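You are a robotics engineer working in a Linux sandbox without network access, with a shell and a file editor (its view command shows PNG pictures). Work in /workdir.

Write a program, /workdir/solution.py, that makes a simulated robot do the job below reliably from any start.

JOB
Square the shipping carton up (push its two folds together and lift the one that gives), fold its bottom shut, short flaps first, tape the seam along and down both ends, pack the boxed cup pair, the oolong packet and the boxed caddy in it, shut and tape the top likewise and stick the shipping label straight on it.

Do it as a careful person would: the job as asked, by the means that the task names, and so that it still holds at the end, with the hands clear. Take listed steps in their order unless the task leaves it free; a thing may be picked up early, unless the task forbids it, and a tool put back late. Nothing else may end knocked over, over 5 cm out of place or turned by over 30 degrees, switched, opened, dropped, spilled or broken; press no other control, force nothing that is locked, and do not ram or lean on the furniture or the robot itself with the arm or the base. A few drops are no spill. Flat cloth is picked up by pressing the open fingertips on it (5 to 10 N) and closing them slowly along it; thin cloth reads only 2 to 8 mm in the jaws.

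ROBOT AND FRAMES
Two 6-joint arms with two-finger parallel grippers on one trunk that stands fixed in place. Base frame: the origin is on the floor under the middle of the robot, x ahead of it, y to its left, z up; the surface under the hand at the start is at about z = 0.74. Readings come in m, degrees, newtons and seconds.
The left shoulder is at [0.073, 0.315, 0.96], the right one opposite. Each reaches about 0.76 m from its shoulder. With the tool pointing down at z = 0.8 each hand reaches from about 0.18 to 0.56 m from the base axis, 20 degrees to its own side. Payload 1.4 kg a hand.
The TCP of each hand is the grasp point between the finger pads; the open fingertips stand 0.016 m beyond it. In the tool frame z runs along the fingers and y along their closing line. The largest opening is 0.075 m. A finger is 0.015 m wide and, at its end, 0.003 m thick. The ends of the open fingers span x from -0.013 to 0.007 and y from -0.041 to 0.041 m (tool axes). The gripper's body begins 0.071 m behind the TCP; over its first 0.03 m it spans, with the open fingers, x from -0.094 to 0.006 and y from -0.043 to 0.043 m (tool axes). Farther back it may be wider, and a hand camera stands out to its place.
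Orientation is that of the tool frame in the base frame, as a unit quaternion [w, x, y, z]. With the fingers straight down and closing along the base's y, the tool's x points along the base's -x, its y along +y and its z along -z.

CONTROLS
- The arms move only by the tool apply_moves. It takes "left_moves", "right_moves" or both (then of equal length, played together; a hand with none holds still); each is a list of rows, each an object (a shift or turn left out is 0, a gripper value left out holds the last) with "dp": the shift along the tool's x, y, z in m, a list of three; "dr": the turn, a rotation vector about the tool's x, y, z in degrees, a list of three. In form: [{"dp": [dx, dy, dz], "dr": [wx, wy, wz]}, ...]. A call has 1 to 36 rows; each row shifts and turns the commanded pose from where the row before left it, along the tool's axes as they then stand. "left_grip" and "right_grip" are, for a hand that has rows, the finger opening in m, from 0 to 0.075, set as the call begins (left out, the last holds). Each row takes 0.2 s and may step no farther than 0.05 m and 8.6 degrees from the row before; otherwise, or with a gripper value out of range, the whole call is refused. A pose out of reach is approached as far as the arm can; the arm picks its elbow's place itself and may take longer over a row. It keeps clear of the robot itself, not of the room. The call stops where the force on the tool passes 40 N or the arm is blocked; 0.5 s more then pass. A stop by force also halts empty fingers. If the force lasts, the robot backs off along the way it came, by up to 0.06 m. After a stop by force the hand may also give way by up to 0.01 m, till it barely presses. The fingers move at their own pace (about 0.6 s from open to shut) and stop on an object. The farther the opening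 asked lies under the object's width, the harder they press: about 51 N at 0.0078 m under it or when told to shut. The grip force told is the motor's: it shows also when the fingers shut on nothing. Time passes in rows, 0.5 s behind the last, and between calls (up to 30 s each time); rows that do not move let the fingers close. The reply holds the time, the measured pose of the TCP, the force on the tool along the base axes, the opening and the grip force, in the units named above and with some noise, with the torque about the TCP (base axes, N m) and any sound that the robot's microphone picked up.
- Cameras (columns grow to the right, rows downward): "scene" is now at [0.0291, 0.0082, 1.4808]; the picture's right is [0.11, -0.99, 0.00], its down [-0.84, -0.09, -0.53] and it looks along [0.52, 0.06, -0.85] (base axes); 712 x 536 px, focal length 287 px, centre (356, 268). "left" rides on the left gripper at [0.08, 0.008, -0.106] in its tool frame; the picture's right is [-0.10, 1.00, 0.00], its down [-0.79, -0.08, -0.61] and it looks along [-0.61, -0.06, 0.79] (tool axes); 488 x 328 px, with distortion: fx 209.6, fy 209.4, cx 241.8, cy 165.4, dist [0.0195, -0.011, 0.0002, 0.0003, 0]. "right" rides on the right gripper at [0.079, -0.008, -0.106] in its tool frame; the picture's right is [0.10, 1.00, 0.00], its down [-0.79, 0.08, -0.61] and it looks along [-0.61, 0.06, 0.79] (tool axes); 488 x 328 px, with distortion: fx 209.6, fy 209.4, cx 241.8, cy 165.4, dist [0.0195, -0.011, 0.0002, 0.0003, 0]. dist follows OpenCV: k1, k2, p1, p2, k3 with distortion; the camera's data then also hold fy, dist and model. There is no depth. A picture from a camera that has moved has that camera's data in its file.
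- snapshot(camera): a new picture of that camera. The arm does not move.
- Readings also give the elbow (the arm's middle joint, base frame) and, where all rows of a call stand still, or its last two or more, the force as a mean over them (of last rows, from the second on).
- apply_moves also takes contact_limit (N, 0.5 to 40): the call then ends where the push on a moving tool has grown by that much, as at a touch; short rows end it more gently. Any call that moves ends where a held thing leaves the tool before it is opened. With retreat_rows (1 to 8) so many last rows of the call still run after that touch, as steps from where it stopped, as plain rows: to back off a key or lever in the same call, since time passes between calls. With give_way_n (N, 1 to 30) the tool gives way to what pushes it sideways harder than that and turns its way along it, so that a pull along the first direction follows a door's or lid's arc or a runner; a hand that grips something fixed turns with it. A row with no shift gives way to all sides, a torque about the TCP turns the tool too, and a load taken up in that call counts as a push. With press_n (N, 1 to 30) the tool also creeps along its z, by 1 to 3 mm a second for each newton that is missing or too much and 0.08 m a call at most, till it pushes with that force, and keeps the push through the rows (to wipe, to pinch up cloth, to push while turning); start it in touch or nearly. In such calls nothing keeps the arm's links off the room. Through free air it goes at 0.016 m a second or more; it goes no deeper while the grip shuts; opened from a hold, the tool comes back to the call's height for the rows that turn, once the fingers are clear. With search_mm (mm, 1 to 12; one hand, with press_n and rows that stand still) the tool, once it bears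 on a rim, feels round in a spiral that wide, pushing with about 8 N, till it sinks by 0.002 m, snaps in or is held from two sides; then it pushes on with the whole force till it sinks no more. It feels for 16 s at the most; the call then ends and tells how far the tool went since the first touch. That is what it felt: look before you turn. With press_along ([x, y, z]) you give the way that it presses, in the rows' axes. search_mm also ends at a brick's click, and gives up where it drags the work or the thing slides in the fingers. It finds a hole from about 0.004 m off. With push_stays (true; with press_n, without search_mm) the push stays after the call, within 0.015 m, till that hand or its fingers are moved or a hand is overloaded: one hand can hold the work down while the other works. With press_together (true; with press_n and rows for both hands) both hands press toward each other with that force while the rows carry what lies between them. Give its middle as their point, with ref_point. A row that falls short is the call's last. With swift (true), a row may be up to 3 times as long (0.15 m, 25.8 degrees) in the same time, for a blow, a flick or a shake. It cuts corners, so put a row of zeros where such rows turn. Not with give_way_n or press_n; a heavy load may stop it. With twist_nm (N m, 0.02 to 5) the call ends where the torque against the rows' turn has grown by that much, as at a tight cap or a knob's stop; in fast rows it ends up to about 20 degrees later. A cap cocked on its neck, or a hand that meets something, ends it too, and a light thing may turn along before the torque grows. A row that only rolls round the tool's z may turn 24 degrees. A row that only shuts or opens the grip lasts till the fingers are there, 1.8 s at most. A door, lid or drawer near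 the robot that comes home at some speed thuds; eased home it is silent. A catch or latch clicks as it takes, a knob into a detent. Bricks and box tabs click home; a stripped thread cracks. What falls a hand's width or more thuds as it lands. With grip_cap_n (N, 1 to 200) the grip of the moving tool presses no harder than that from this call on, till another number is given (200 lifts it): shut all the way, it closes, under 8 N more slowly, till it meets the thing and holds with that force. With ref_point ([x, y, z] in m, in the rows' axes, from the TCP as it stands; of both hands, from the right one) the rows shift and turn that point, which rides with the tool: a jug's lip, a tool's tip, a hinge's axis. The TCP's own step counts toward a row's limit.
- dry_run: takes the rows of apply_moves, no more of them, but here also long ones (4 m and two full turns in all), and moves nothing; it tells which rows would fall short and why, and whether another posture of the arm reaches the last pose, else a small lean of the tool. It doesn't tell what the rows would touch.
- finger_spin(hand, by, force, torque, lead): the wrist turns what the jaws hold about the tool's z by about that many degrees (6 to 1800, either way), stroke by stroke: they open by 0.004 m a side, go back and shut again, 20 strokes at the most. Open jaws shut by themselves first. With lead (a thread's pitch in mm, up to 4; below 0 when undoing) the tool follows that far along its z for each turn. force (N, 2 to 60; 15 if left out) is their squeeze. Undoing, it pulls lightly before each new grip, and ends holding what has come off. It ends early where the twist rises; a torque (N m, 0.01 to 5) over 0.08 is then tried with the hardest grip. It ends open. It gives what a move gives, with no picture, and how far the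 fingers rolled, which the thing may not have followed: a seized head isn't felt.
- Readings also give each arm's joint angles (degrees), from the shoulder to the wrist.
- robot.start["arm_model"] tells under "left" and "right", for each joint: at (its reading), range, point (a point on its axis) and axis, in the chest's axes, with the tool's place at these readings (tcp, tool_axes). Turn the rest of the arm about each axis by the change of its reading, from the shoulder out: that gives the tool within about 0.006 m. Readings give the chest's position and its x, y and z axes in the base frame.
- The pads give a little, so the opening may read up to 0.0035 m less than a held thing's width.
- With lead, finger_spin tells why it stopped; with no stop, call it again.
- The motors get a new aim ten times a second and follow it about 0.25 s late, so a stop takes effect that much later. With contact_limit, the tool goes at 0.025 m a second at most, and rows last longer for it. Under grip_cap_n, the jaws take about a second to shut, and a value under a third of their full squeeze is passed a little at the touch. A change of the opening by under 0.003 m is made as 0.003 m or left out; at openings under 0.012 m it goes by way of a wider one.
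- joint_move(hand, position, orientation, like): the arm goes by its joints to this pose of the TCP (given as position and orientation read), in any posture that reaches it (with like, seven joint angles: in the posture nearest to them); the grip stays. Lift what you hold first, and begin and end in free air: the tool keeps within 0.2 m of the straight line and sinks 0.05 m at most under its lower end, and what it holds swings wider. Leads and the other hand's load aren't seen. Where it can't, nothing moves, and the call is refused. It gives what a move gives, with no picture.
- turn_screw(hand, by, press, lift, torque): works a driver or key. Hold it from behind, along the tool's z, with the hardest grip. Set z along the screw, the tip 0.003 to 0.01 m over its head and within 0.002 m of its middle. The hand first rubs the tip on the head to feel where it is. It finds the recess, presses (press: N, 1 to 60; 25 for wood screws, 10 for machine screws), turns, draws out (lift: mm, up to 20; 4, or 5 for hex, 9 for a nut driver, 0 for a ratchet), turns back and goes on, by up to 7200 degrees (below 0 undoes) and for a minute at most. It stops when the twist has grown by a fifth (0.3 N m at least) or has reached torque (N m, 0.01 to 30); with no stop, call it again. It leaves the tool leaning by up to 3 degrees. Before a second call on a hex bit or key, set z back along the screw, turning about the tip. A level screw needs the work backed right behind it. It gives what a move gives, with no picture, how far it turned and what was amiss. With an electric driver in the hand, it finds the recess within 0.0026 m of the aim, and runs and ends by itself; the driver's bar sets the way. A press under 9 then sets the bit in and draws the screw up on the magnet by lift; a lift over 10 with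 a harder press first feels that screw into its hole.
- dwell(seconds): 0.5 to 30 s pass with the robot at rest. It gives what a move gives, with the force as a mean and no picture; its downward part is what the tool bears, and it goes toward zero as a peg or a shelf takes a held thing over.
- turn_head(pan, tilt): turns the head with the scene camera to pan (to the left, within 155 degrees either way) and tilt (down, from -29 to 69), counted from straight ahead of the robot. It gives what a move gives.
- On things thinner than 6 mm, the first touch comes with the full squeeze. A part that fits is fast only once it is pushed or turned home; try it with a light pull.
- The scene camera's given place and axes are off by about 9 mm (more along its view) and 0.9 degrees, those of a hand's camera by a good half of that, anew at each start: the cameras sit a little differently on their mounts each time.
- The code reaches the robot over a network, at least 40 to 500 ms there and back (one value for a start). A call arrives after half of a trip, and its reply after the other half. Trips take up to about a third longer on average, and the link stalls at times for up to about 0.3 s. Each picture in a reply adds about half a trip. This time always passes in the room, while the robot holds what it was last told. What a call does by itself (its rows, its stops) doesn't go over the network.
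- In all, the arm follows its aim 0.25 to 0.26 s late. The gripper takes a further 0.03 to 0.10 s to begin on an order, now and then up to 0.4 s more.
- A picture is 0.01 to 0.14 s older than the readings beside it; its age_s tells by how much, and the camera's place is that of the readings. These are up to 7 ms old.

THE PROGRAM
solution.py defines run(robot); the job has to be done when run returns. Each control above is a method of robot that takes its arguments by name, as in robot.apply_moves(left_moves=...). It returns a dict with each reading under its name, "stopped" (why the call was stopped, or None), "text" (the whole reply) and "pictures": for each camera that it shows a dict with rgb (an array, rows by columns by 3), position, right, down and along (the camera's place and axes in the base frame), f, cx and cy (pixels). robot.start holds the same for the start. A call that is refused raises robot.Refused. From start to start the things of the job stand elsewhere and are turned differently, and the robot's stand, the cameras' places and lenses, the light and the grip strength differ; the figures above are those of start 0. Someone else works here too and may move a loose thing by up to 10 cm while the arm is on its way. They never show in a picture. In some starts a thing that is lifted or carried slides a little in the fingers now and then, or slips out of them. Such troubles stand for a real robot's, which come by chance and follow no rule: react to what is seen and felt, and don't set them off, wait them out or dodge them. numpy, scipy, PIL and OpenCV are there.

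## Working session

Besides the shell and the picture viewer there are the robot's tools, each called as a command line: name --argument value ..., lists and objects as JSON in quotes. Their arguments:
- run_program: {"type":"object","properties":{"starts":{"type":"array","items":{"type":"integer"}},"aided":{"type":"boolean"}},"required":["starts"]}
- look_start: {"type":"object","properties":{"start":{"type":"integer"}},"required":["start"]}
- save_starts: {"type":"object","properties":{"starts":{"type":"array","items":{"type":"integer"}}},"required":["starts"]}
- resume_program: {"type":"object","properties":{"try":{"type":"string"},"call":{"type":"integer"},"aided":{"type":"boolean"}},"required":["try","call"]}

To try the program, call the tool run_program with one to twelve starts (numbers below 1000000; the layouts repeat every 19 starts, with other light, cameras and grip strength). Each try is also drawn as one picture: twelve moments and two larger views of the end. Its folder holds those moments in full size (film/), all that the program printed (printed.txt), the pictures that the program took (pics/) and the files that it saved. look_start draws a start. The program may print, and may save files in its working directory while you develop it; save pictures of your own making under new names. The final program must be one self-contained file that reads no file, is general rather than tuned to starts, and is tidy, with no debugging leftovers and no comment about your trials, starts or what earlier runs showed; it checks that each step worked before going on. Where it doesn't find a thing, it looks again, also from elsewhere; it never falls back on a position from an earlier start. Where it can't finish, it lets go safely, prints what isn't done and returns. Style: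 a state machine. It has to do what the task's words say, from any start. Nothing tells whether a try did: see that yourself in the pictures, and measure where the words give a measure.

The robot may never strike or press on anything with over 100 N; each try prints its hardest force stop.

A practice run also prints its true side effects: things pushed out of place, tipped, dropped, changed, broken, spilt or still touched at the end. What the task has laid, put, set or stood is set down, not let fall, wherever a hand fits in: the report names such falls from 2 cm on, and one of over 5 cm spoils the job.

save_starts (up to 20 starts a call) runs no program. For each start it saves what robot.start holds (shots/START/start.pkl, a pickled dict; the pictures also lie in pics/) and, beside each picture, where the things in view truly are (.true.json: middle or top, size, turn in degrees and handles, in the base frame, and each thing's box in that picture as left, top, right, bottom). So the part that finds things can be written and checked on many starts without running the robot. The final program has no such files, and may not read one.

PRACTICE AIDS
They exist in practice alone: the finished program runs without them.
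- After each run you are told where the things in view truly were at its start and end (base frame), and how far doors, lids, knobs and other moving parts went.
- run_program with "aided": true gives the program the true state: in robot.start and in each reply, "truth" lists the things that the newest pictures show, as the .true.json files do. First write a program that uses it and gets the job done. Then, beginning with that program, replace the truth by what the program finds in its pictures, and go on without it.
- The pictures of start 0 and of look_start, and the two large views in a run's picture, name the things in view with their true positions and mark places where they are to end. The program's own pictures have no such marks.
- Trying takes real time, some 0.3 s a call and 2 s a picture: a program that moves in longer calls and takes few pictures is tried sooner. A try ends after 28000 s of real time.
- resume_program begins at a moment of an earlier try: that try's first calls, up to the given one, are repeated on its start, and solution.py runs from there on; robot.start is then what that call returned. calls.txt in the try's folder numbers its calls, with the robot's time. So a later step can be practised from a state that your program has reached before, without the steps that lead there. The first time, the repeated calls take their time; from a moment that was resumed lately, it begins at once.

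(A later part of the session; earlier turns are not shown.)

```bash
cd /workdir; cat src/p4* src/p5*
```

```text
# ---------------------------------------------------------------- things and how they are found

# hue, its tolerance, and the saturations at which a pixel begins to count and counts fully
TINTS = {'card': (55, 30, .06, .24), 'tape': (58, 14, .4, .52), 'gun': (42, 26, .36, .54), 'red': (24, 18, .3, .5),
         'blue': (-110, 35, .12, .32), 'green': (160, 55, .06, .22), 'yellow': (78, 12, .2, .48)}
BLEED = .001                                   # a colour ends so far inside a thing's outline


def ramp(x, low, high):
    return np.clip((x - low) / (high - low), 0, 1)


def tinted(view, tint):
    """How much each pixel of a view has a colour, from 0 to 1."""
    if tint not in view.tints:
        r, g, b = colour = (view.rgb / view.white).transpose(2, 0, 1)
        value, warmth = colour.max(0), (r + g) / 2 - b
        saturation = np.hypot(r - g, warmth) / (value + .05)
        if tint in TINTS:
            hue, tolerance, low, high = TINTS[tint]
            off = abs(wrap(np.degrees(np.arctan2(warmth, r - g)) - hue))
            image = ramp(off, tolerance + 4, tolerance - 4) * ramp(saturation, low, high)
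        else:
            image = (ramp(value, .72, .45) * ramp(saturation, .4, .3) if tint == 'dark' else
                     ramp(value, .5, .85) * ramp(saturation, .2, .1))
        view.tints[tint] = image.astype(np.float32)
    return view.tints[tint]


OCTANTS = np.array(list(itertools.product((False, True), repeat=3)))


def cuboid(low, high):
    return np.where(OCTANTS, high, low)


def drum(x, y, radius, low, high):
    return vec(*[(x + radius * cos(a), y + radius * sin(a), z) for a in range(0, 360, 20) for z in (low, high)])


class Thing:
    """Convex solids of one colour, with a pose and perhaps some angles that give their shape."""

    def __init__(self, name, tint, pose, parts=(), shape=()):
        self.name, self.tint, self.pose, self.fixed_parts, self.shape = name, tint, pose, parts, vec(*shape)

    def parts(self):
        return self.fixed_parts

    def solids(self):
        return [self.pose[0] + part @ self.pose[1].T for part in self.parts()]

    def boxes(self):
        return [box(self.pose, part.min(0), part.max(0)) for part in self.parts()]

    def dots(self):
        """Points spread over it, as balls of no size in its own frame."""
        grids = [middle + vec(*itertools.product(*[np.linspace(-h, h, 1 + math.ceil(h / .02)) if h > .003 else (0,)
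                                                   for h in half])) @ axes.T for middle, axes, half in self.at(BASE).boxes()]
        return np.pad(np.vstack(grids), ((0, 0), (0, 1)))

    def at(self, pose, shape=None):
        other = copy.copy(self)
        other.pose, other.shape = pose, self.shape if shape is None else vec(*shape)
        return other

    def varied(self, x):
        return self.at(nudged(self.pose, x), self.shape + x[6:])

    @property
    def yaw(self):
        return wrap(heading(self.pose[1][:, 1]) - 90)

    def play(self):
        """How far each angle of its shape may be off."""
        return ()

    def variants(self):
        """The shapes that it may have if a step has gone wrong."""
        return [self]

    def on_table(self, shift, turn):
        """The spread (mm and degrees) of a thing that can only slide and turn on the table."""
        up = np.round(abs(self.pose[1][2]))
        return np.r_[shift * (1 - up), turn * up, self.play()]


def outline(view, solids, blocked):
    """Points on the visible outline: weights of the solids' corners, and outward directions in the picture."""
    points = np.vstack(solids)
    pixels, near = view.pixels(points).astype(np.float32), view.depth(points) < .03
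    mixes, normals, first, unit_rows = [], [], 0, np.eye(len(points))
    for solid in solids:
        hull = first + cv2.convexHull(pixels[first:first + len(solid)], returnPoints=False)[:, 0]
        first += len(solid)
        for i, j in zip(hull, np.roll(hull, -1)):
            along = pixels[j] - pixels[i]
            length = np.linalg.norm(along)
            if length > 2 and not near[i] and not near[j]:
                n = int(min(30, 1 + length / 4))
                t = (np.arange(n)[:, None] + .5) / n
                mixes.append((1 - t) * unit_rows[i] + t * unit_rows[j])
                normals += [(along[1] / length, -along[0] / length)] * n
    if not mixes:
        return np.zeros((0, len(points))), np.zeros((0, 2))
    mixes, normals = np.vstack(mixes), np.array(normals)
    at = view.pixels(mixes @ points)
    keep = ((at > 4) & (at < vec(*blocked.shape[::-1]) - 5)).all(1)
    keep &= view.sample((view.cover(solids) | blocked).astype(np.float32), at + 3 * normals) < .1
    keep &= view.sample(blocked.astype(np.float32), at - 3 * normals) < .1
    return mixes[keep], normals[keep]


def edges(view, tint, at, normals, reach, blocked):
    """How far along each normal the colour ends (pixels), and whether it does."""
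    n = int(np.clip(reach.max(), 2, 40))
    offsets = np.arange(-n - 4, n + 5)
    lines = at[:, None] + offsets[:, None] * normals[:, None]
    level, gone = view.sample(tinted(view, tint), lines), view.sample(blocked.astype(np.float32), lines)
    fall = ndimage.correlate1d(level, vec(.2, .4, .4, 0, -.4, -.4, -.2))
    fall[ndimage.maximum_filter1d(gone, 7) > .1] = 0
    worth = (fall * (1 - .4 * (offsets / np.maximum(reach, 2)[:, None]) ** 2))[:, 4:-4]
    rows, k = np.arange(len(at)), worth.argmax(1) + 4
    a, b, c = fall[rows, k - 1], fall[rows, k], fall[rows, k + 1]
    return offsets[k] + np.clip((a - c) / np.minimum(2 * (a - 2 * b + c), -1e-6), -.7, .7), worth.max(1) > .3


def fit(thing, views, spread, others=(), reach=.02):
    """Move a thing, within a spread, so that its outline meets the edges of its colour in the views.

    The result tells in .seen how many points of its outline are in view, and in .match what share of them fit.
    """
    free = np.flatnonzero(spread)
    basis, x = np.diag(spread)[free], np.zeros(len(free))
    hidden = [view.hidden | view.cover([s for other in others for s in other.solids()]) for view in views]
    for limit in np.geomspace(reach, .004, 7):
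        now = thing.varied(x @ basis)
        solids = now.solids()
        points = np.vstack(solids)
        slopes = np.array([np.vstack(thing.varied((x + d) @ basis).solids()) - points for d in .01 * np.eye(len(x))])
        J, r, seen, met = [np.zeros((0, len(x)))], [np.zeros(0)], 0, 0
        for view, blocked in zip(views, hidden):
            mixes, normals = outline(view, solids, blocked)
            if len(mixes) < 6:
                continue
            places = mixes @ points
            at, scale = view.pixels(places), view.focal[0] / view.depth(places)
            off, found = edges(view, thing.tint, at - BLEED * scale[:, None] * normals, normals, limit * scale, blocked)
            noise = (.5 + .001 * scale) * math.sqrt(1 + len(at) / 25)
            J.append((((view.pixels(places + mixes @ slopes) - at) * normals).sum(2).T / .01 / noise[:, None])[found])
            r.append(np.c_[off / noise, np.maximum(1, .4 * limit * scale) / noise][found].ravel())
            seen, met = seen + len(at), met + (found & (abs(off) < 1 + .002 * scale)).sum()
        J, (r, bound), step = np.vstack(J), np.concatenate(r).reshape(-1, 2).T, np.zeros(len(x))
        for _ in range(4):
            weighted = J.T / (1 + ((r - J @ step) / bound) ** 2)
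            step = np.linalg.solve(weighted @ J + np.eye(len(x)), weighted @ r - x)
        x += step
    now = thing.varied(x @ basis)
    now.seen, now.match = seen, met / max(seen, 1)
    return now


def fit_held(thing, views, others):
    """Fit a thing, given in the frame of the tool that holds it, which may have slid in the fingers."""
    best = None
    for x, z in ((0, 0), (0, 18), (-16, 0), (16, 0), (0, 32)):
        found = fit(thing.varied(vec(x, 0, z, 0, 0, 0)), views, vec(5, 2, 5, 2, 5, 2), others, .012)
        if found.match > .9 and found.seen >= 20:
            return found
        best = best or found
    return best


def overlap(thing, view, others=()):
    """What share of a thing's visible pixels have its colour, and what share of it is visible."""
    whole = view.cover(thing.solids())
    visible = whole & ~view.hidden & ~view.cover([s for other in others for s in other.solids()])
    return tinted(view, thing.tint)[visible].sum() / max(visible.sum(), 1), visible.sum() / max(whole.sum(), 1)


CELL, MAP_CORNER, MAP_SIZE = .005, vec(-.2, -1), (240, 400)
GRID = np.dstack(np.indices(MAP_SIZE)) * CELL + MAP_CORNER


def top_view(view, image, height=TABLE):
    """A picture as a map of the level plane at some height."""
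    return view.sample(image.astype(np.float32), view.pixels(np.dstack([GRID, np.full(MAP_SIZE, height)])))


def patches(view, tint, height, least, others=()):
    """Patches of a colour within reach, as rectangles at a height: (middle, length, width, heading of the length)."""
    mask = (tinted(view, tint) > .5) & ~view.hidden & ~view.cover([s for other in others for s in other.solids()])
    labels, _ = ndimage.label(ndimage.binary_opening(ndimage.binary_fill_holes(ndimage.binary_closing(mask)), np.ones((3, 3))))
    for k, window in enumerate(ndimage.find_objects(labels), 1):
        pixels = np.argwhere(labels[window] == k)[:, ::-1] + (window[1].start, window[0].start)
        points = view.at_height(pixels, height)
        if len(pixels) * (view.depth(points).mean() / view.focal[0]) ** 2 > least:
            middle, (a, b), angle = cv2.minAreaRect(points[:, :2].astype(np.float32))
            if math.hypot(*middle) < 1:
                yield vec(*middle, height), max(a, b), min(a, b), angle if a > b else angle + 90


class Carton(Thing):
    """Four walls around the z axis, whose bottom flaps are at +z.

    Its shape: the angle between the walls, then how far each flap is bent in, at the bottom and at the top,
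    in the order left, right (short ones), +x, -x (long ones).
    """
    U, V, WALL, FLAP, BOARD = .1, .07, .048, .072, .0035

    def __init__(self, pose):
        super().__init__('carton', 'card', pose, shape=[2] + [0] * 8)
        self.taped = 0                         # how many of its two seams are taped

    def play(self):
        return vec(1 if self.taped else 6, *[6 * (self.taped <= end) for end in (0, 1) for _ in range(4)]) * (not self.flat)

    def varied(self, x):
        """As it is squared up, the middle of a lying carton rises."""
        other = super().varied(x)
        other.pose = raised(other.pose, round(abs(self.pose[1][2, 0])) * self.V * (sin(other.shape[0]) - sin(self.shape[0])))
        return other

    def variants(self):
        if abs(self.pose[1][2, 2]) < .5:
            angles = () if self.taped else (2, 22, 36, 50, 68, 88)
            return [self.varied(np.r_[np.zeros(6), angle - self.shape[0], np.zeros(8)]) for angle in angles] or [self]
        end = int(self.pose[1][2, 2] < 0)
        folds = ((0, 0, 0, 0), (45, 45, 0, 0), (45, 45, 0, 45), (45, 45, 45, 0), (88, 88, 52, 52), (90, 90, 90, 90))
        return [self.folded(end, *bends) for bends in folds] if self.taped <= end else [self]

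    def folded(self, end, *bends):
        """The carton with the flaps of its bottom (0) or top (1) bent so."""
        return self.at(self.pose, np.r_[self.shape[:1 + 4 * end], bends, self.shape[5 + 4 * end:]])

    def panels(self):
        """The frames of the walls and then the flaps (x outward, y along the hinge, z from it), and their half widths."""
        side = vec(sin(self.shape[0]), -cos(self.shape[0]), 0)
        walls = []
        for middle, along, half in (((0, self.U, 0), -side, self.V), ((0, -self.U, 0), side, self.V),
                                    (self.V * side, (0, 1, 0), self.U), (-self.V * side, (0, -1, 0), self.U)):
            R = Rz(heading(along) - 90)
            walls.append(((middle + R[:, 0] * self.BOARD / 2, R), half))
        return walls + [(on(F, (vec(0, 0, end * (self.WALL - self.BOARD * (half == self.V))), Rx(90 - 90 * end) @ Ry(-bend))),
                         half - .0015) for end, bends in zip((1, -1), self.shape[1:].reshape(2, 4))
                        for (F, half), bend in zip(walls, bends)]

    def extents(self):
        t = self.BOARD / 2
        return [(F, (-t, -half, -self.WALL * (k < 4)), (t, half, self.WALL if k < 4 else self.FLAP))
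                for k, (F, half) in enumerate(self.panels())]

    def parts(self):
        plates = [F[0] + cuboid(low, high) @ F[1].T for F, low, high in self.extents()]
        return [np.vstack(plates[:4])] + plates[4:]

    def boxes(self):
        return [box(on(self.pose, F), low, high) for F, low, high in self.extents()]

    def near_side(self, view):
        """The walls and flaps that stand between a camera and the inside."""
        eye = on(inverse(self.pose), view.pose)[0]
        return Thing(self.name, self.tint, self.pose, [F[0] + cuboid(low, high) @ F[1].T for F, low, high in self.extents()
                                                       if (eye - F[0]) @ F[1][:, 0] > 0])

    @property
    def flat(self):
        return self.shape[0] < 25


def find_carton(view, others):
    guesses = [Carton((middle, Rz(wrap(angle + 90, 180)) @ Ry(-90)))
               for middle, _, _, angle in patches(view, 'card', TABLE + .006, .04, others)]
    return best_of(guesses, view, others)


def best_of(guesses, view, others, need=.55):
    """The guess that fits a view best, or None."""
    found = [fit(guess, [view], guess.on_table(20, 15), others) for guess in guesses]
    scores = [thing.match * (thing.seen > 12) * min(1, overlap(thing, view, others)[0] / .6) for thing in found]
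    return found[np.argmax(scores)] if max(scores, default=0) > need else None


GOODS = {'boxed cup pair': ('blue', (.104, .054, .038)), 'oolong packet': ('green', (.088, .05, .034)),
         'boxed caddy': ('yellow', (.054, .054, .04))}


def find_good(name, view, others, floor=TABLE):
    tint, size = GOODS[name]
    size = vec(*size)
    guesses = [Thing(name, tint, frame(*middle[:2], angle + turn, floor + size[2] / 2), [cuboid(-size / 2, size / 2)])
               for middle, length, _, angle in patches(view, tint, floor + size[2] / 2, .3 * size[0] * size[1], others)
               if length < 2 * size[0] + .02 for turn in (0, -30, 30)]
    return best_of(guesses, view, others)


class Gun(Thing):
    """The tape gun.  Its frame is at the roller, with x away from the handle and z along the roller."""
    HEIGHT = .029
    ROLL, HANDLE = drum(-.104, .0595, .053, -.0255, .0255), cuboid((-.294, .023, -.0155), (-.165, .043, .0155))

    def __init__(self, pose):
        super().__init__('tape gun', 'gun', pose, [self.ROLL, self.HANDLE])

    def boxes(self):
        roll = [box(on(self.pose, frame(-.104, .0595, a)), (-.046, -.027, -.026), (.046, .027, .026)) for a in (0, 60, 120)]
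        return roll + [super().boxes()[1], box(self.pose, (-.165, -.008, -.029), (.012, .03, .026))]


def find_gun(view, others):
    guesses = []
    for roll, across, _, _ in patches(view, 'red', TABLE + 2 * Gun.HEIGHT, .002, others):
        for handle, length, _, _ in patches(view, 'red', TABLE + .04, .001, others):
            if across < .1 and .06 < length < .16 and .08 < np.linalg.norm(roll - handle) < .18:
                R = Rz(heading(roll - handle) - heading(Gun.ROLL.mean(0) - Gun.HANDLE.mean(0)))
                guesses.append(Gun((vec(*(roll - R @ Gun.ROLL.mean(0))[:2], TABLE + Gun.HEIGHT), R)))
    return best_of(guesses, view, others)


def tape_marks(views, F, rows):
    """For each visible row across a seam, whether it shows tape: more orange than the card, or else glossy.

    F has its y along the seam and its z out of the face.
    """
    across, marks = vec(-.058, -.052, -.046, -.008, 0, .008, .046, .052, .058), np.full(len(rows), np.nan)
    points = F[0] + vec(*[[(x, y, 0) for x in across] for y in rows]) @ F[1].T
    for view in views:
        if unit(view.pose[0] - F[0]) @ F[1][:, 2] > .2:
            pixels = view.pixels(points)
            r, _, b = view.sample((view.rgb / view.white).astype(np.float32), pixels).transpose(2, 0, 1)
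            orange, bright = (np.median(x[:, 3:6], 1) - np.maximum(np.median(x[:, :3], 1), np.median(x[:, 6:], 1))
                              for x in (1 - b / (r + .01), np.log(r + .01)))
            seen = ((pixels > 2) & (pixels < vec(*view.hidden.shape[::-1]) - 3)).all((1, 2))
            seen &= view.sample(view.hidden.astype(np.float32), pixels).max(1) < .1
            marks[seen] = np.fmax(marks, np.maximum(orange / .08, bright / .12))[seen]
    return marks[~np.isnan(marks)] > 1


# The feeder's frame is at the middle of the label that it offers, with x away from the label's free end.
LABEL_HEIGHT = .075
FEEDER, LABEL = cuboid((-.017, -.06, -LABEL_HEIGHT), (.092, .06, 0)), cuboid((-.05, -.031, 0), (.05, .031, .0003))


def find_feeder(view, others):
    """Looks for a white label on a dark top."""
    dark = top_view(view, tinted(view, 'dark') * ~view.hidden, TABLE + LABEL_HEIGHT)
    white = top_view(view, tinted(view, 'white') * ~view.hidden, TABLE + LABEL_HEIGHT)
    best = -1, None
    for yaw in range(-60, 61, 10):
        x, y = np.tensordot(Rz(yaw)[:2, :2].T, np.mgrid[-22:23, -22:23] * CELL, 1)
        label = (abs(x) < .045) & (abs(y) < .027)
        top = (x > -.02) & (x < .088) & (abs(y) < .056) & ((x > .055) | (abs(y) > .035))
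        score = np.minimum(cv2.filter2D(dark, -1, top / top.sum()), cv2.filter2D(white, -1, label / label.sum()) + .15)
        if score.max() > best[0]:
            place = MAP_CORNER + CELL * vec(*np.unravel_index(score.argmax(), score.shape))
            best = score.max(), frame(*place, yaw, TABLE + LABEL_HEIGHT)
    return best_of([Thing('label feeder', 'dark', best[1], [FEEDER])], view, others, .3) if best[0] > .75 else None


def label_on(feeder):
    return Thing('label', 'white', feeder.pose, [LABEL])


def find_near(variants, view, others):
    """Looks for a thing that may have been moved along the table, and may have one of several shapes."""
    worth = (2 * tinted(view, variants[0].tint) - 1) * ~view.hidden * ~view.cover([s for other in others for s in other.solids()])
    guesses, shifts = [], np.arange(-.125, .13, .025)
    for variant in variants:
        place, R = variant.pose
        solids = [s - place for s in variant.solids()]
        moves = [(place + (x, y, 0), Rz(turn)) for x in shifts for y in shifts for turn in (-40, -20, 0, 20, 40)]
        moves.sort(key=lambda m: -worth[view.cover([m[0] + s @ m[1].T for s in solids])].sum())
        guesses += [variant.at((p, turn @ R)) for p, turn in moves[:3]]
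    return best_of(guesses, view, others, .45)

# ---------------------------------------------------------------- the map of the bench

CLUTTER_TOP = TABLE + .075


def cells(points):
    return tuple(np.clip(np.round((points[..., :2] - MAP_CORNER) / CELL).astype(int), 0, np.subtract(MAP_SIZE, 1)).T)


def boards(points):
    """Boxes round the upright boards (the leaflets) among points."""
    points = points[(points[:, 2] > CLUTTER_TOP + .015) & (points[:, 2] < 1.1)]
    _, groups = connected_components(np.linalg.norm(points[:, None, :2] - points[:, :2], axis=2) < .07)
    for group in (points[groups == k] for k in np.flatnonzero(np.bincount(groups) >= 10)):
        for limit in (.03, .012, .006):
            middle = group.mean(0)
            normal = np.linalg.svd(group - middle, full_matrices=False)[2][2]
            group = group[abs((group - middle) @ normal) <= max(limit, np.median(abs((group - middle) @ normal)))]
        normal *= np.sign(normal[:2] @ middle[:2])
        R = Rz(heading(normal)) @ Ry(-math.degrees(math.asin(normal[2])))
        if R[2, 2] > .8:
            along, up = (group - middle) @ R[:, 1], (vec(TABLE, 1.04) - middle[2]) / R[2, 2]
            yield box((middle, R), (-.003, along.min() - .025, up[0]), (.05, along.max() + .025, up[1]))


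class Bench:
    """The table, what stands fast on it, and the things of the job."""

    def __init__(self, eyes, views, points):
        self.things, scene = {}, views[0]
        for name in ('tape gun', *GOODS, 'carton', 'label feeder'):
            found = (self.search(name, view) for view in views)
            self.things[name] = next(filter(None, found), None)
            if self.things[name] is None:
                raise Setback(f'the {name} is nowhere to be seen')
        F = self.levelling(views)
        eyes.reframe(F, views)
        for name, thing in self.things.items():
            self.things[name] = fit(thing, views, thing.on_table(20, 15), self.others(name), .015)
        wall = box(self.things['label feeder'].pose, (.11, -2, -1), (.3, 2, 1))
        self.fixed = [wall, *boards(F[0] + points @ F[1].T)]
        self.find_table(scene)
        self.find_clutter(scene)

    def others(self, *names):
        """The things that may hide the named ones."""
        return [thing for name, thing in self.things.items()
                if thing and name not in names and not (name == 'carton' and thing.flat)]

    def search(self, name, view):
        others = self.others(name)
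        if name in GOODS:
            return find_good(name, view, others)
        return {'carton': find_carton, 'tape gun': find_gun, 'label feeder': find_feeder}[name](view, others)

    def levelling(self, views):
        """The change of frame that puts the things' feet on a level table."""
        rows, errors = [], []
        for name, thing in self.things.items():
            found = fit(thing, views, np.r_[20, 20, 20, thing.on_table(0, 15)[3:]], self.others(name))
            x, y, z = np.vstack(found.solids()).mean(0)
            weight = found.match * (.3 if name == 'label feeder' else 1)
            rows.append(weight * vec(1, y, .45 - x))
            errors.append(weight * (thing.pose[0][2] - found.pose[0][2]))
        rows = np.array(rows)
        lift, *turn = np.linalg.solve(rows.T @ rows + np.diag((.002, .002, .002)), rows.T @ errors)
        R, pivot = rotmat(np.degrees((*turn, 0))), vec(.45, 0, TABLE)
        return pivot + (0, 0, lift) - R @ pivot, R

    def find_table(self, scene):
        """How far inside the white table's edge each cell of the map lies, up to the feeder."""
        place, R = self.things['label feeder'].pose
        white = (top_view(scene, tinted(scene, 'white') * ~scene.hidden) > .5) & ((GRID - place[:2]) @ R[:2, 0] < 0)
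        white = ndimage.binary_opening(white, iterations=2)
        covered = top_view(scene, scene.cover([s for thing in self.things.values() for s in thing.solids()])) > .5
        labels, _ = ndimage.label(white | ndimage.binary_dilation(covered, iterations=6))
        hull = cv2.convexHull(np.argwhere(white & (labels == labels[cells(self.things['carton'].pose[0])]))[:, ::-1].astype(np.int32))
        table = cv2.fillConvexPoly(np.zeros(MAP_SIZE, np.uint8), hull, 1)
        self.inside = (ndimage.distance_transform_edt(table) - ndimage.distance_transform_edt(1 - table)) * CELL

    def find_clutter(self, scene):
        """How far each cell of the map lies from things that are no part of the job, on the table or beside it."""
        grey = (scene.rgb / scene.white).mean(2).astype(np.float32)
        rough = cv2.morphologyEx(cv2.GaussianBlur(grey, (0, 0), .8), cv2.MORPH_GRADIENT, np.ones((3, 3))) > .13
        bare = (tinted(scene, 'white') > .6) | (grey > .5) & (tinted(scene, 'card') > .5)
        known = scene.cover([corners(b) for b in self.room().boxes[1:] + [PLATE]])
        strange, unseen = (top_view(scene, image & ~ndimage.binary_dilation(known, iterations=6)) > .5
                           for image in (rough | ~bare, scene.hidden))
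        slope = np.abs(np.gradient(self.inside))
        beside = slope[1] > .5 * slope[0]
        clutter = (strange | unseen) & ((self.inside > .015) | beside & (self.inside < -.025)) | unseen & beside
        clutter = ndimage.binary_opening(ndimage.binary_closing(clutter, iterations=2), iterations=1)
        labels, _ = ndimage.label(clutter)
        clutter &= np.bincount(labels.ravel())[labels] * CELL ** 2 > .0008
        self.free = ndimage.distance_transform_edt(~clutter) * CELL

    def clutter_distance(self, points):
        return np.hypot(self.free[cells(points)], np.maximum(points[:, 2] - CLUTTER_TOP, 0))

    def room(self, *without):
        """All obstacles but the table, without some things."""
        things = [thing for name, thing in self.things.items() if thing and name not in without]
        return Room(self.fixed + [b for thing in things for b in thing.boxes()], self.clutter_distance)
```

```bash
cd /workdir; cat src/p6* src/p7*
```

```text
# ---------------------------------------------------------------- hand poses for the work
# Most are given in the carton's deck frame: y along the seam to the left, x away from the robot, z up,
# with the origin in the middle at the height of the upper short flaps' hinges.

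HINGE = Carton.WALL - Carton.BOARD             # from the carton's middle to those hinges
END = Carton.U + Carton.BOARD                  # from its middle to the outside of an end wall
LID = .0053                                    # from those hinges to the top of the shut carton
# the height of the carton's middle after 0 to 3 quarter turns: lying, bottom up, lying, upright
MIDDLE = TABLE + vec(.0735, .12, .0735, .0505)


def mirrored(x, y, z):
    """A vector for the left hand, and its mirror image for the right."""
    return {h: vec(x, SIDE[h] * y, z) for h in HANDS}


def pressing(arm, F, lift=0.):
    """Fingertips on the flat carton, whose middle is at F."""
    place = F[0] + F[1] @ (-.02, .11 * arm.side, .004 + lift)
    way = heading(place - arm.base[0])
    return arm.nearest(lambda turn, tilt: tips(place, pointing(way + turn, 8 + tilt)), (6, 3))


def clamping(arm, F, out=0., lift=0., splay=22):
    """Fingertips against an end wall from above, to slide the standing carton."""
    s = arm.side
    tilt = np.interp(-s * heading(F[1][:, 0]), (-60, 0, 60), (0, 20, 38))
    return arm.nearest(lambda i, j: on(F, tips((0, s * (END + .001 + out), lift - .025),
                                               Ry(-tilt - i) @ Rx(-s * (splay + j)) @ DOWN)), (3, 1))


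SPLAY, SPIN = 60, (-60, 44)                    # fingers 60 degrees from upright spin this far for a quarter turn


def spinning(hand, F, spin, out=0., lift=0.):
    """Fingertips against an end wall at F; the carton rolls with them as the hands spin."""
    s = SIDE[hand]
    return on(F, tips((0, s * (END + out), lift), Ry(-20) @ Rx(-s * SPLAY) @ DOWN @ Rz(-s * spin)))


def stop_pose(wall, lift=0., out=0.):
    """The left fingertips on the table at the left fold; wall is the frame of the long wall that lies on the table."""
    return on(wall, tips((0, Carton.U + .002 + out, .0022 + lift), Rx(-48) @ DOWN))


def at_fold(wall, angle, radius, point, lift=0.):
    """A point of the right hand at the fold that rises; far from the robot, the hand also leans forward."""
    lean = 22 * ramp(wall[0][0], .36, .46) * ramp(angle, 45, 120)
    return on(wall, tips((0, -Carton.U - radius * cos(angle), Carton.BOARD + radius * sin(angle) + lift),
                         Ry(-lean) @ Rx(np.interp(angle, (25, 70, 108, 130), (54, 42, 42, 30))) @ DOWN, point))


def nudging(wall, angle, out=0., lift=0.):
    """The upper edge of the shut fingertips at that fold."""
    return at_fold(wall, angle, 2 * Carton.V + out, TIP + (0, .003, 0), lift)


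def fork(wall, angle, back=0.):
    """The fold between the open fingers."""
    return at_fold(wall, angle, 2 * Carton.V + .004, vec(-.003, 0, np.interp(angle, (90, 118), (.004, .008)) + back))


def end_on(hand, roll, dip, forward):
    """The tool pointing in along the seam, its camera below and rolled toward the robot."""
    s = SIDE[hand]
    z = Rz(s * forward) @ Rx(s * dip) @ (0, -s, 0)
    camera = -vec(sin(roll), 0, cos(roll))
    x = unit(camera - z * (camera @ z))
    return np.column_stack([x, np.cross(z, x), z])


def blade(hand, x, y, z, roll=15, width=0., back=.04):
    """The straight edge of the lower finger, some way back from its tip, on a short flap."""
    R = end_on(hand, roll, 20, 5)
    return tips((x, SIDE[hand] * y, z), R, vec(.006, -np.sign(R[2, 1]) * (width / 2 + .003 + .2 * back), .016 - back))


def on_flap(side, bend, y, radius, off):
    """A point just outside the far (1) or near (-1) long flap."""
    return side * (.072 - radius * sin(bend) + off * cos(bend)), y, .004 + radius * cos(bend) + off * sin(bend) / 2


def near_flap(hand, bend):
    s = SIDE[hand]
    return tips(on_flap(-1, bend, -s * .01, .056, .004), Ry(-35) @ Rx(-s * 25) @ DOWN)


def far_flap(hand, bend, y=.06):
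    return tips(on_flap(1, bend, SIDE[hand] * y, .06, np.interp(bend, (0, 50), (.014, .006))), end_on(hand, 40, 25, 10),
                vec(.004, 0, .016))


# The gun is held from the far side for taping; the wrist reaches that grip only if the gun lies turned to the right.
TAPING_GRIP = vec(-.197, .033, -.006), Ry(-10) @ Rz(180) @ DOWN
UPRIGHT = vec([0, 0, -1], [0, -1, 0], [-1, 0, 0])


def roller(y, z, lean=0):
    """The gun's pose with its roller in the plane of the seam, and its handle leaning to the left."""
    return vec(0, y, z), Rx(-lean) @ UPRIGHT


def bridging(z):
    """The open left fingers across the seam."""
    return tips((0, .055, z), pointing(-90, 38))


def holding_down(z):
    """The left fingertips on the far flap, beside the gun's way."""
    return tips((.054, 0, z), pointing(-143, 55))


def from_above(good, turn, tilt, aside=0., rise=.002):
    """A grip on a good, in its frame; it may be set aside toward the camera."""
    return vec(-aside * cos(turn), -aside * sin(turn), good.fixed_parts[0][:, 2].max() + rise), pointing(turn, tilt)


def pinching(azimuth, pitch):
    """Fingers that close up and down, with the camera on their left."""
    return Rz(azimuth) @ Ry(pitch) @ vec([0, 0, 1], [1, 0, 0], [0, 1, 0])


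LABEL_X = -.036


def laying(angle, y=0., z=0.):
    """The right hand with the label, whose free end rests on the carton."""
    return tips((LABEL_X, .05 - .087 * cos(angle) + y, LID + .002 + .087 * sin(angle) + z), pinching(90, 28))


def rubbing(y, z):
    return tips((LABEL_X, y, LID + z), pointing(-90, 25))


# For each good: its place along the seam and above the carton's floor; the hand's azimuth, tilt and shift along it.
PACKING = {'boxed cup pair': (.04, 0, -90, -10, .017), 'oolong packet': (.04, .038, -90, -10, 0),
           'boxed caddy': (-.063, 0, 90, -12, 0)}

# ---------------------------------------------------------------- planning
# A plan is judged by its needs.  Each is a dict of poses by hand that the arms must take at once, a thing that their
# links must then keep clear of, an array of balls that must be free, a number, or further needs with a room of their
# own.  Its ease is 0 if it only just works and 1 if it has good margins.

EASIEST = 1.3
SITES = [(x, y) for x in np.arange(.3, .56, .015) for y in np.arange(-.2, .19, .015)]


def carton_pose(site, turns):
    return on(raised(site, MIDDLE[turns]), (np.zeros(3), Ry(90 * turns - 90)))


def packing_grips(name, good):
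    """The grips that leave room for the hand inside the carton."""
    return [from_above(good, turn, *PACKING[name][3:], .005) for turn in range(0, 360, 90 if name == 'boxed caddy' else 180)]


def plain_grips(name, thing):
    """Grips by which a thing can be moved over the table, each with a cost."""
    if name == 'tape gun':
        return [(.004 * abs(tilt - 15) + 2 * abs(along + .22), (vec(along, .033, -.006), pointing(0, tilt)))
                for tilt in range(-25, 36, 10) for along in (-.228, -.21, -.195)]
    return [(.004 * abs(tilt), from_above(thing, turn, tilt)) for tilt in range(-18, 55, 9)
            for turn in range(0, 360, 90 if name == 'boxed caddy' else 180)]


class Planner:
    """Chooses places and poses that the arms reach well and without touching anything."""

    def __init__(self, eyes, bench):
        self.arms, self.eyes, self.bench = eyes.arms, eyes, bench

    def moment(self, poses, room, width, work):
        """The ease of poses that the arms take at once, and the balls that cover the arms then."""
        ease, groups = 9, []
        for h, pose in poses.items():
            q, margin = self.arms[h].ik(pose)
            if margin < 0:
                return margin / 6, []
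            groups.append(np.vstack(self.arms[h].ball_groups(q, width)))
            ease = min(ease, margin / 6, room.gap(groups[-1]) / .02, BODY.gap(groups[-1][5:]) / .012)
            if work:
                ease = min(ease, work.gap(groups[-1][:11]) / .01)
        if len(groups) == 2:
            ease = min(ease, ball_gap(groups[0][:11], groups[1]) / .015, ball_gap(groups[0], groups[1][:11]) / .015)
        return ease, groups

    def judge(self, needs, room, width=.03, floor=-9):
        """The ease of a plan (or of as much of it as shows it to be below floor), and the space that it takes."""
        least, space, work = EASIEST, [], None
        for need in needs:
            if isinstance(need, Thing):
                work = Room(need.boxes())
                continue
            if isinstance(need, dict):
                (ease, balls), work = self.moment(need, room, width, work), None
            elif isinstance(need, np.ndarray):
                ease, balls = min(room.gap(need), BODY.gap(need)) / .015, [need]
                ease -= ease < 0
            elif isinstance(need, tuple):
                ease, *balls = self.judge(*need, width, floor)
            else:
                ease, balls = need, []
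            least, space = min(least, ease, .7 + .3 * ease), space + balls
            if least <= floor:
                break
        return least, np.vstack(space or [np.zeros((0, 4))])

    def choose(self, options, needs, room, width=.03, penalty=None):
        """The best of the options (cost, choice), and its ease."""
        best = -9, None, -9
        for cost, choice in sorted(options, key=lambda option: option[0]):
            if EASIEST - cost <= best[0]:
                break
            ease, space = self.judge(needs(choice), room, width, best[0] + cost)
            worth = ease - cost - (penalty(space) if penalty and ease - cost > best[0] else 0)
            if worth > best[0]:
                best = worth, choice, ease
        return best[1:]

    def footing(self, points):
        """How safely points lie over the table."""
        return self.bench.inside[cells(points)].min() / .02

    def in_the_way(self, space):
        """The goods on the table that lie in some space."""
        return [name for name in GOODS if self.bench.things[name] and Room(self.bench.things[name].boxes()).gap(space) < .02]

    def site(self, needs, here, yaws, movable=GOODS):
        """The best place for the carton: near where it is, with a heading early in yaws, and with few goods to move."""
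        options = [(.1 + .03 * k + .7 * math.hypot(x - here[0][0], y - here[0][1]), frame(x, y, yaw))
                   for k, yaw in enumerate(yaws) for x, y in SITES]
        return self.choose(options, needs, self.bench.room('carton', *movable), penalty=lambda space: .1 * len(self.in_the_way(space)))

    def grip(self, hand, name, grips, *places, room=None):
        """The best of some grips (cost, grip) on a thing where it lies and at further places."""
        def needs(grip):
            return ({hand: raised(on(F, grip), lift)} for F in (self.bench.things[name].pose, *places) for lift in (0, .06))

        return self.choose(grips, needs, room or self.bench.room(name), .075 if name in GOODS else .05)

    def plain_grip(self, hand, name, *places):
        """A grip by which a thing can be moved, and its ease; if need be, one for which the carton has to make way."""
        grips = plain_grips(name, self.bench.things[name])
        grip, ease = self.grip(hand, name, grips, *places)
        return (grip, ease) if ease > .2 else self.grip(hand, name, grips, *places, room=self.bench.room(name, 'carton'))

    def packing_grip(self, name, room=None):
        return self.grip('left', name, [(0, grip) for grip in packing_grips(name, self.bench.things[name])], room=room)

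    def parking(self, name, grip, keep_free):
        """A place to which a grip can bring a good, if possible one from which it can be packed."""
        good, room = self.bench.things[name], self.bench.room(name)
        dots, packing = good.dots(), packing_grips(name, good)

        def needs(F):
            body = placed(F, dots)
            yield self.footing(body) - .3
            yield body + (0, 0, 0, .004)
            yield from ({'left': raised(on(F, grip), lift)} for lift in (0, .06))
            yield Room(good.at(F).boxes()).gap(keep_free) / .03
            yield max(.6, *(self.judge([{'left': raised(on(F, g), lift)} for lift in (0, .06)], room, .075)[0] for g in packing))

        options = [(.6 * math.hypot(x - .33, y - .55), frame(x, y, yaw, good.pose[0][2])) for x in np.arange(.24, .6, .02)
                   for y in np.arange(.04, .6, .02) for yaw in range(0, 360, 30)]
        place, ease = self.choose(options, needs, room, .075)
        if ease < 0:
            raise Setback(f'there is no room to set the {name} down')
        return place

    def gun_rests(self):
        """Places out of the carton's way where the gun can be taken by the taping grip, best first, each with its ease."""
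        gun = self.bench.things['tape gun']
        (grip, _), dots = self.plain_grip('right', 'tape gun'), gun.dots()

        def needs(F):
            yield self.footing(on(F, frame(-.115, .045, 0))[0][None]) - (.5 if F is gun.pose else 1)
            for g in (TAPING_GRIP,) if F is gun.pose else (TAPING_GRIP, grip):
                yield from ({'right': raised(on(F, g), lift)} for lift in (0, .07))
            yield EASIEST if F is gun.pose else placed(F, dots)

        def cost(F):
            return 5 * (placed(F, dots)[:, :2] @ (.6, 1)).max() + .25 * (F is not gun.pose)

        groups = [[on(frame(x, y, yaw, gun.pose[0][2]), frame(*-TAPING_GRIP[0][:2], 0)) for x in np.arange(.26, .5, .015)
                   for y in np.arange(-.42, -.15, .01)] for yaw in range(-85, -35, 7)]
        room = self.bench.room('tape gun')
        rests = [self.choose([(cost(F), F) for F in group], needs, room, .05) for group in groups + [[gun.pose]]]
        return sorted([(F, ease) for F, ease in rests if ease > -.1], key=lambda rest: cost(rest[0]) - rest[1])

    def viewpoint(self, hand, target, azimuth, elevation=30, distance=.28, **beside):
        """A pose from which a hand's camera sees a target from about the given direction, beside the other hand."""
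        options = [(.012 * abs(turn) + .015 * abs(rise) + 2 * abs(further) + .002 * abs(roll),
                    (Rz(azimuth + turn) @ Ry(-elevation - rise) @ (distance + further, 0, 0), roll))
                   for turn in range(-60, 61, 15) for rise in range(-10, 41, 10) for further in (-.04, 0, .05)
                   for roll in (-60, -30, 0, 30, 60)]

        def pose_of(choice):
            return on(looking(target + choice[0], target, choice[1], 12), inverse(self.eyes.mount[hand]))

        def needs(choice):
            yield {hand: pose_of(choice)}
            for h, pose in beside.items():
                yield ball_gap(*[self.arms[k].balls(self.arms[k].ik(p)[0]) for k, p in ((h, pose), (hand, pose_of(choice)))]) / .03

        return pose_of(self.choose(options, needs, self.bench.room() + [TABLE_TOP], .08)[0])
```

```bash
cd /workdir; cat src/p8*
```

```text
# ---------------------------------------------------------------- looking and handling

FOOTPRINT = vec(*itertools.product((-.075, .075), (-.1, .1), (0,), (0,)))
GUN_DOTS, UPWARD = Gun(frame(0, 0, 0)).dots(), vec(0, 0, 1)


class Worker:
    """Keeps track of the things of the job, and moves them about."""

    def __init__(self, robot):
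        self.arms = Arms(robot)
        self.eyes = Eyes(robot, self.arms)
        self.bench = self.plan = self.gun_rest = None
        self.turns = 0                         # quarter turns that the carton has been rolled
        self.held = {}                         # by hand: a thing, and the tool's pose in its frame
        self.taken = {}                        # by hand: that pose before anything slid
        self.lost = set()                      # things that have to be searched for

    @property
    def carton(self):
        return self.bench.things['carton']

    @property
    def site(self):
        return frame(*self.carton.pose[0][:2], self.carton.yaw)

    def deck(self, site=None, turns=None):
        return raised(site or self.site, MIDDLE[turns or self.turns] + HINGE)

    def expect(self, pose, shape=None):
        self.bench.things['carton'] = self.carton.at(pose, shape)

    def carton_room(self, site):
        """The carton as an obstacle, were it slid to a site."""
        return Room(self.carton.at(on(site, on(inverse(self.site), self.carton.pose))).boxes())

    def travel(self, goals, grip=None):
        self.arms.travel(goals, self.bench.room(), grip)

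    def park(self, *hands):
        self.arms.park(self.bench.room(), hands or HANDS)

    # ---- looking

    def views(self, *hands):
        return [self.eyes.look(name) for name in ('scene', *hands)]

    def watch(self, target, elevation=30, azimuth=120):
        """Views of a place from the head and from both sides."""
        poses = {}
        for h in HANDS:
            poses[h] = self.plan.viewpoint(h, target, self.carton.yaw + azimuth * SIDE[h], elevation, **poses)
        self.travel(poses)
        return self.views(*HANDS)

    def others(self, name):
        return self.bench.others(name) + [self.in_hand(h) for h in self.held if self.held[h][0].name != name]

    def see(self, name, views, doubt=1):
        """Measure a thing where it is expected.  False if the views show that it is not there."""
        thing = self.bench.things[name]
        found = fit(thing, views, doubt * thing.on_table(10, 5), self.others(name), .018 * doubt)
        if found.seen >= 20 and found.match >= .45:
            self.bench.things[name] = found
        return found.seen < 20 or found.match >= .45

    def find(self, name):
        """Search for a thing, from the head and then from either hand."""
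        thing = self.bench.things[name]
        for camera in ('scene', *HANDS):
            if camera in HANDS:
                self.travel({camera: self.plan.viewpoint(camera, thing.pose[0], 150 * SIDE[camera], 55, .35)})
            view = self.eyes.look(camera)
            found = None if name == 'carton' else self.bench.search(name, view)
            if found := found or find_near(thing.variants(), view, self.others(name)):
                self.bench.things[name] = found
                self.lost.discard(name)
            if camera in HANDS:
                self.park(camera)
            if found:
                return
        raise Setback(f'the {name} is nowhere to be seen')

    def look_round(self):
        """With the arms drawn back, see where all loose things are."""
        self.park()
        views = self.views()
        for name in ('carton', 'tape gun', *GOODS):
            if self.bench.things[name] and (name in self.lost or not self.see(name, views)):
                self.find(name)

    def approach(self, name, poses_of, grip):
        """Bring hands near a thing, and make sure that it is still there."""
        self.travel(poses_of(), grip)
        before = self.bench.things[name].pose[0]
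        if not self.see(name, self.views(*grip)) or np.linalg.norm(self.bench.things[name].pose[0] - before) > .018:
            self.lost.add(name)
            raise Mishap(f'the {name} is not where it was')
        self.arms.go(poses_of())
        self.arms.settle(*grip)

    # ---- things in one hand

    def in_hand(self, hand):
        thing, grip = self.held[hand]
        return thing.at(on(self.arms[hand].pose, inverse(grip)))

    def hold(self, hand, thing, grip):
        self.held[hand], self.arms[hand].load = (thing, grip), placed(inverse(grip), thing.dots())

    def let_go(self, hand, pose):
        thing, _ = self.held.pop(hand)
        self.bench.things[thing.name] = thing.at(pose)
        self.arms[hand].load, self.arms[hand].weight, self.arms[hand].point = None, 0., TIP

    def lose(self, hand):
        """The thing is no longer in the hand; it will be looked for below."""
        now, height = self.in_hand(hand), self.held[hand][0].pose[0][2]
        self.lost.add(now.name)
        self.let_go(hand, frame(*now.pose[0][:2], now.yaw, height))

    def check_hold(self, hand, *cameras):
        """Make sure that a hand still holds its thing, and measure how."""
        (thing, grip), arm = self.held[hand], self.arms[hand]
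        if arm.width < (.04 if thing.name in GOODS else .008):
            self.lose(hand)
            self.arms.move(hand, grip=arm.width + .02, rows=2)
            raise Mishap(f'the {thing.name} is not in the hand')
        views = self.views(hand, *cameras)
        carried = Thing(thing.name, thing.tint, arm.pose, thing.at(inverse(grip)).solids())
        found = fit_held(carried, views, () if thing.name in GOODS else self.others(thing.name))
        if found.seen >= 20 and found.match >= .45:
            self.hold(hand, thing, on(grip, on(inverse(found.pose), arm.pose)))

    def take(self, hand, name, grip):
        arms, things, soft = self.arms, self.bench.things, name in GOODS
        self.approach(name, lambda: {hand: raised(on(things[name].pose, grip), .055)}, {hand: .075 if soft else .05})
        thing, pose = things[name], on(things[name].pose, grip)
        if not arms.move(hand, pose, step=.01):
            raise Setback(f'the hand was stopped over the {name}')
        arms.settle(hand)
        arms.move(hand, grip=0, rows=5, grip_cap_n=15 if soft else 200)
        self.taken[hand] = on(inverse(thing.pose), arms[hand].pose)
        self.hold(hand, thing, self.taken[hand])
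        things[name], arms[hand].weight = None, 1 if soft else 4.5
        arms.move(hand, raised(pose, .03))
        self.check_hold(hand)

    def setting(self, hand, place):
        """The tool's pose that sets its thing down, and how far the thing hangs lower, which the table will undo."""
        pose = on(place, (self.held[hand][1][0], self.taken[hand][1]))
        return pose, max(0, placed(place, self.held[hand][0].dots())[:, 2].min() - placed(pose, self.arms[hand].load)[:, 2].min())

    def put(self, hand, place):
        """Set the held thing down at a place."""
        arms, thing = self.arms, self.held[hand][0]
        pose, droop = self.setting(hand, place)
        self.travel({hand: raised(pose, droop + .03)})
        self.check_hold(hand)
        pose, droop = self.setting(hand, place)
        arms.move(hand, raised(pose, droop + .02))
        arms.settle(hand)
        arms.move(hand, pose, step=.005)
        self.let_go(hand, place)
        arms.move(hand, grip=min(.075, arms[hand].width + (.014 if thing.name in GOODS else .03)), rows=3)
        arms.move(hand, raised(pose, .06))
        if not self.see(thing.name, self.views(hand)):
            self.lost.add(thing.name)

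    def carry(self, hand, name, grip, place):
        """Move a thing to a place, after sliding the carton off if it stands in the arm's way."""
        arm, start = self.arms[hand], self.bench.things[name].pose
        space = np.vstack([balls for F in (start, place) for lift in (0, .06)
                           for balls in arm.ball_groups(arm.ik(raised(on(F, grip), lift))[0], .075 if name in GOODS else .05)])
        if self.carton_room(self.site).gap(space) < .002:
            site, ease = self.plan.site(self.sliding(lambda F: [self.carton_room(F).gap(space) / .02]), self.site, [self.carton.yaw], ())
            if ease < 0:
                raise Setback(f'the carton stands too near to the {name}')
            self.slide(site)
        self.take(hand, name, grip)
        self.put(hand, place)

    def move_gun(self, place):
        grip, ease = self.plan.plain_grip('right', 'tape gun', place)
        if ease < -1:
            raise Setback('there is no room to take the tape gun')
        self.carry('right', 'tape gun', grip, place)

    def stage_gun(self, needs, yaws):
        """Lay the gun where it can be taken for taping, and where it leaves room for some needs."""
        things, best = self.bench.things, (-9, None)
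        gun = things['tape gun']
        for rest, ease in self.plan.gun_rests():
            things['tape gun'] = gun.at(rest)
            ease = min(ease + .3, self.plan.site(self.sliding(needs), self.site, yaws)[1]) + .15 * (rest is gun.pose)
            things['tape gun'] = gun
            if ease > best[0] + .05:
                best = ease, rest
            if ease >= .6:
                break
        if best[1] is None:
            raise Setback('there is no room to take the tape gun')
        if best[1] is not gun.pose:
            self.move_gun(best[1])
        self.gun_rest = best[1]

    def gun_moved(self):
        gun = self.bench.things['tape gun']
        return self.gun_rest is None or abs(placed(gun.pose, GUN_DOTS) - placed(self.gun_rest, GUN_DOTS)).max() > .03

    def drag(self, name, keep_free):
        """With the shut fingertips on its top, draw a good that cannot be gripped to where it can."""
        arms, good = self.arms, self.bench.things[name]
        room, dots, grips = self.bench.room(name), good.dots(), plain_grips(name, good)

        def touch(F, lift=0.):
            place = F[0] + UPWARD * (GOODS[name][1][2] / 2 + lift)
            way = heading(place - arms['left'].base[0])
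            return arms['left'].nearest(lambda turn, tilt: tips(place, pointing(way + turn, tilt)), (10, 5))

        def needs(F):
            yield self.plan.footing(placed(F, dots))
            for between in blend(good.pose, F, 3):
                yield from (placed(between, dots), {'left': touch(between)})
            yield self.plan.choose(grips, lambda grip: [{'left': on(F, grip)}], room, .075)[1]
            yield max(.7, Room(good.at(F).boxes()).gap(keep_free) / .03)

        shifts = [vec(x, y, 0) for x in np.arange(-.12, .13, .015) for y in np.arange(-.12, .13, .02)]
        place, ease = self.plan.choose([(4 * np.linalg.norm(d), shifted(good.pose, d)) for d in shifts], needs, room, 0)
        if ease < .1:
            raise Setback(f'there is no room to take the {name}')
        self.approach(name, lambda: {'left': touch(self.bench.things[name].pose, .025)}, {'left': 0})
        start = self.bench.things[name].pose
        arms.move('left', touch(start), step=.007)
        arms.move('left', rows=3, push=-5 * UPWARD)
        arms.move('left', *[touch(F) for F in blend(start, place, 3)], step=.006)
        arms.move('left', touch(place, .04), push=np.zeros(3))
        self.bench.things[name] = good.at(place)
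        self.look_round()

    def move_aside(self, name, keep_free):
        for _ in range(3):
            grip, ease = self.plan.plain_grip('left', name)
            if ease > 0:
                return self.carry('left', name, grip, self.plan.parking(name, grip, keep_free))
            self.drag(name, keep_free)
        raise Setback(f'there is no room to take the {name}')

    def clear(self, needs):
        """Move the goods out of the space that a plan takes."""
        _, space = self.plan.judge(needs, self.bench.room('carton', *GOODS))
        for name in sorted(self.plan.in_the_way(space), key=lambda name: -self.plan.plain_grip('left', name)[1]):
            self.move_aside(name, space)

    # ---- the carton in both hands

    def holds(self, site, out=0., lift=0.):
        """Where the fingertips take the carton to slide it."""
        if self.carton.flat:
            return {h: pressing(self.arms[h], raised(site, TABLE + .004), lift) for h in HANDS}
        standing_open = self.carton.shape[1 if self.turns == 1 else 5] < 45
        return {h: clamping(self.arms[h], self.deck(site), out, lift, 35 if standing_open else 22) for h in HANDS}

    def sliding(self, needs):
        """Some needs, with those of sliding the carton to where they are met."""
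        here, dots = self.site, placed(on(inverse(self.site), self.carton.pose), self.carton.dots())

        def with_slide(site):
            yield self.plan.footing(placed(site, FOOTPRINT))
            yield from needs(site)
            for F in blend(here, site, 2)[::-1]:
                yield placed(F, dots)
                yield self.holds(F)
            yield self.holds(site, .02, .02)
            for turn in (-3, 3):
                yield from needs(on(site, frame(0, 0, turn)))
        return with_slide

    def slide(self, site):
        arms, flat = self.arms, self.carton.flat

        def pushes(F, force):
            return {h: -force * UPWARD if flat else F[1] @ (0, -SIDE[h] * force, 0) for h in HANDS}

        self.approach('carton', lambda: self.holds(self.site, .02, .02), dict.fromkeys(HANDS, 0))
        here, stance = self.site, on(inverse(self.site), self.carton.pose)
        arms.go(self.holds(here), step=.007)
        arms.stay(push=pushes(here, 5))
        way = blend(here, site, steps(here, site, .06, 15))
        for F in way:
            arms.go(self.holds(F), push=pushes(F, 5), hold=int(F is way[-1]))
        lag = {h: (arms[h].aim[0] - arms[h].pose[0]) * (1, 1, 0) for h in HANDS}
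        arms.go({h: shifted(arms[h].aim, np.clip(lag[h], -.015, .015)) for h in HANDS}, rows=3)
        arms.go(self.holds(site), rows=2, push=pushes(site, 0))
        arms.go(self.holds(site, .02, .02), self.holds(site, .03, .05))
        self.expect(on(site, stance))

    def prepare(self, needs, yaws):
        """Bring the carton to a place where some needs are met, with one of some headings, and clear that place."""
        for enough in (.8, .4, .2, .1, -9):
            self.look_round()
            if enough == .8 and self.gun_moved():
                self.stage_gun(needs, yaws)
            ease = self.plan.judge(needs(self.site), self.bench.room('carton', *GOODS))[0]
            if min(abs(self.carton.yaw - yaw) for yaw in yaws) > 9 or self.plan.footing(placed(self.site, FOOTPRINT)) < -1:
                ease = -9
            if ease >= enough:
                break
            site, best = self.plan.site(self.sliding(needs), self.site, yaws)
            if best < ease + .2:
                break
            self.clear(itertools.chain(self.sliding(needs)(site), [self.holds(self.site, .02, .02)]))
            self.slide(site)
        if ease < -.2:
            raise Setback('there is no room for this work')
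        self.clear(needs(self.site))

    def spindle(self, site, height, spin, out=0.):
        return {h: spinning(h, raised(site, height), spin, out) for h in HANDS}

    def span(self):
        """The distance between the two hands' fingertips."""
        return np.linalg.norm(np.subtract(*[arm.pose[0] + arm.pose[1] @ TIP for arm in self.arms.arm.values()]))

    def gripping(self, site, turns=None):
        """The needs of taking the carton up to roll it."""
        return [self.spindle(site, MIDDLE[turns or self.turns], SPIN[0], out) for out in (0, .025)]

    def rolling(self):
        """For stages of a quarter turn: the hands' spin, a height that keeps the carton just off the table, and its corners."""
        corners = np.vstack(self.carton.parts())
        for share in np.linspace(0, 1, 7):
            points = np.vstack([corners @ Ry(90 * (self.turns + np.clip(share + d, 0, 1)) - 90).T for d in (-.12, 0, .12)])
            yield np.interp(share, (0, 1), SPIN), TABLE + .014 - points[:, 2].min(), np.pad(points, ((0, 0), (0, 1)))

    def roll(self, then, yaws):
        """Give the carton a quarter turn about its length, and set it down where it suits the needs that come next."""
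        self.prepare(self.gripping, (0, 10, -10, 20, -20))
        arms, here, stages = self.arms, self.site, list(self.rolling())
        low, high = MIDDLE[self.turns:self.turns + 2]

        def needs(F):
            yield self.plan.footing(placed(F, FOOTPRINT))
            yield from (self.spindle(F, height, spin) for spin, height, _ in stages[::3])
            yield from (self.spindle(F, high, SPIN[1], out) for out in (0, .025))
            yield np.vstack([placed(raised(F, height), points) for _, height, points in stages[::2]])
            yield placed(raised(blend(here, F, 2)[0], stages[0][1]), stages[0][2])

        def pushes(F, force):
            return {h: F[1] @ (0, -SIDE[h] * force, 0) for h in HANDS}

        site, ease = self.plan.site(lambda F: itertools.chain(needs(F), then(F)), here, yaws)
        if ease < .5:
            site, _ = self.plan.site(needs, here, (0, 10, -10))
        self.clear(needs(site))
        self.approach('carton', lambda: self.spindle(self.site, low, SPIN[0], .022), dict.fromkeys(HANDS, 0))
        arms.go(self.spindle(self.site, low, SPIN[0]), step=.007)
        arms.stay(push=pushes(self.site, 7))
        width, way = self.span(), [self.spindle(site, height, spin) for spin, height, _ in stages]
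        for leg in ([self.spindle(self.site, stages[0][1], SPIN[0]), way[0]], way[1:3], way[3:5], way[5:]):
            arms.go(*leg, push=pushes(site, 7))
            if self.span() < width - .014:
                break
        else:
            arms.go(self.spindle(site, high, SPIN[1]), step=.006)
        arms.stay(push=pushes(site, 0))
        arms.go({h: shifted(arms[h].aim, site[1] @ v) for h, v in mirrored(0, .03, 0).items()})
        self.expect(carton_pose(site, self.turns + 1))
        if not self.see('carton', self.watch(self.carton.pose[0]), 1.5):
            self.park()
            view = self.eyes.look()
            guesses = [self.carton.at(carton_pose(site, self.turns + k)) for k in (0, 1)]
            self.bench.things['carton'] = find_near(guesses, view, self.others('carton')) or guesses[0]
        if abs(self.carton.pose[1][2] @ carton_pose(site, self.turns)[1][2]) > .5:
            raise Mishap('the carton has not rolled over')
        self.turns += 1
```

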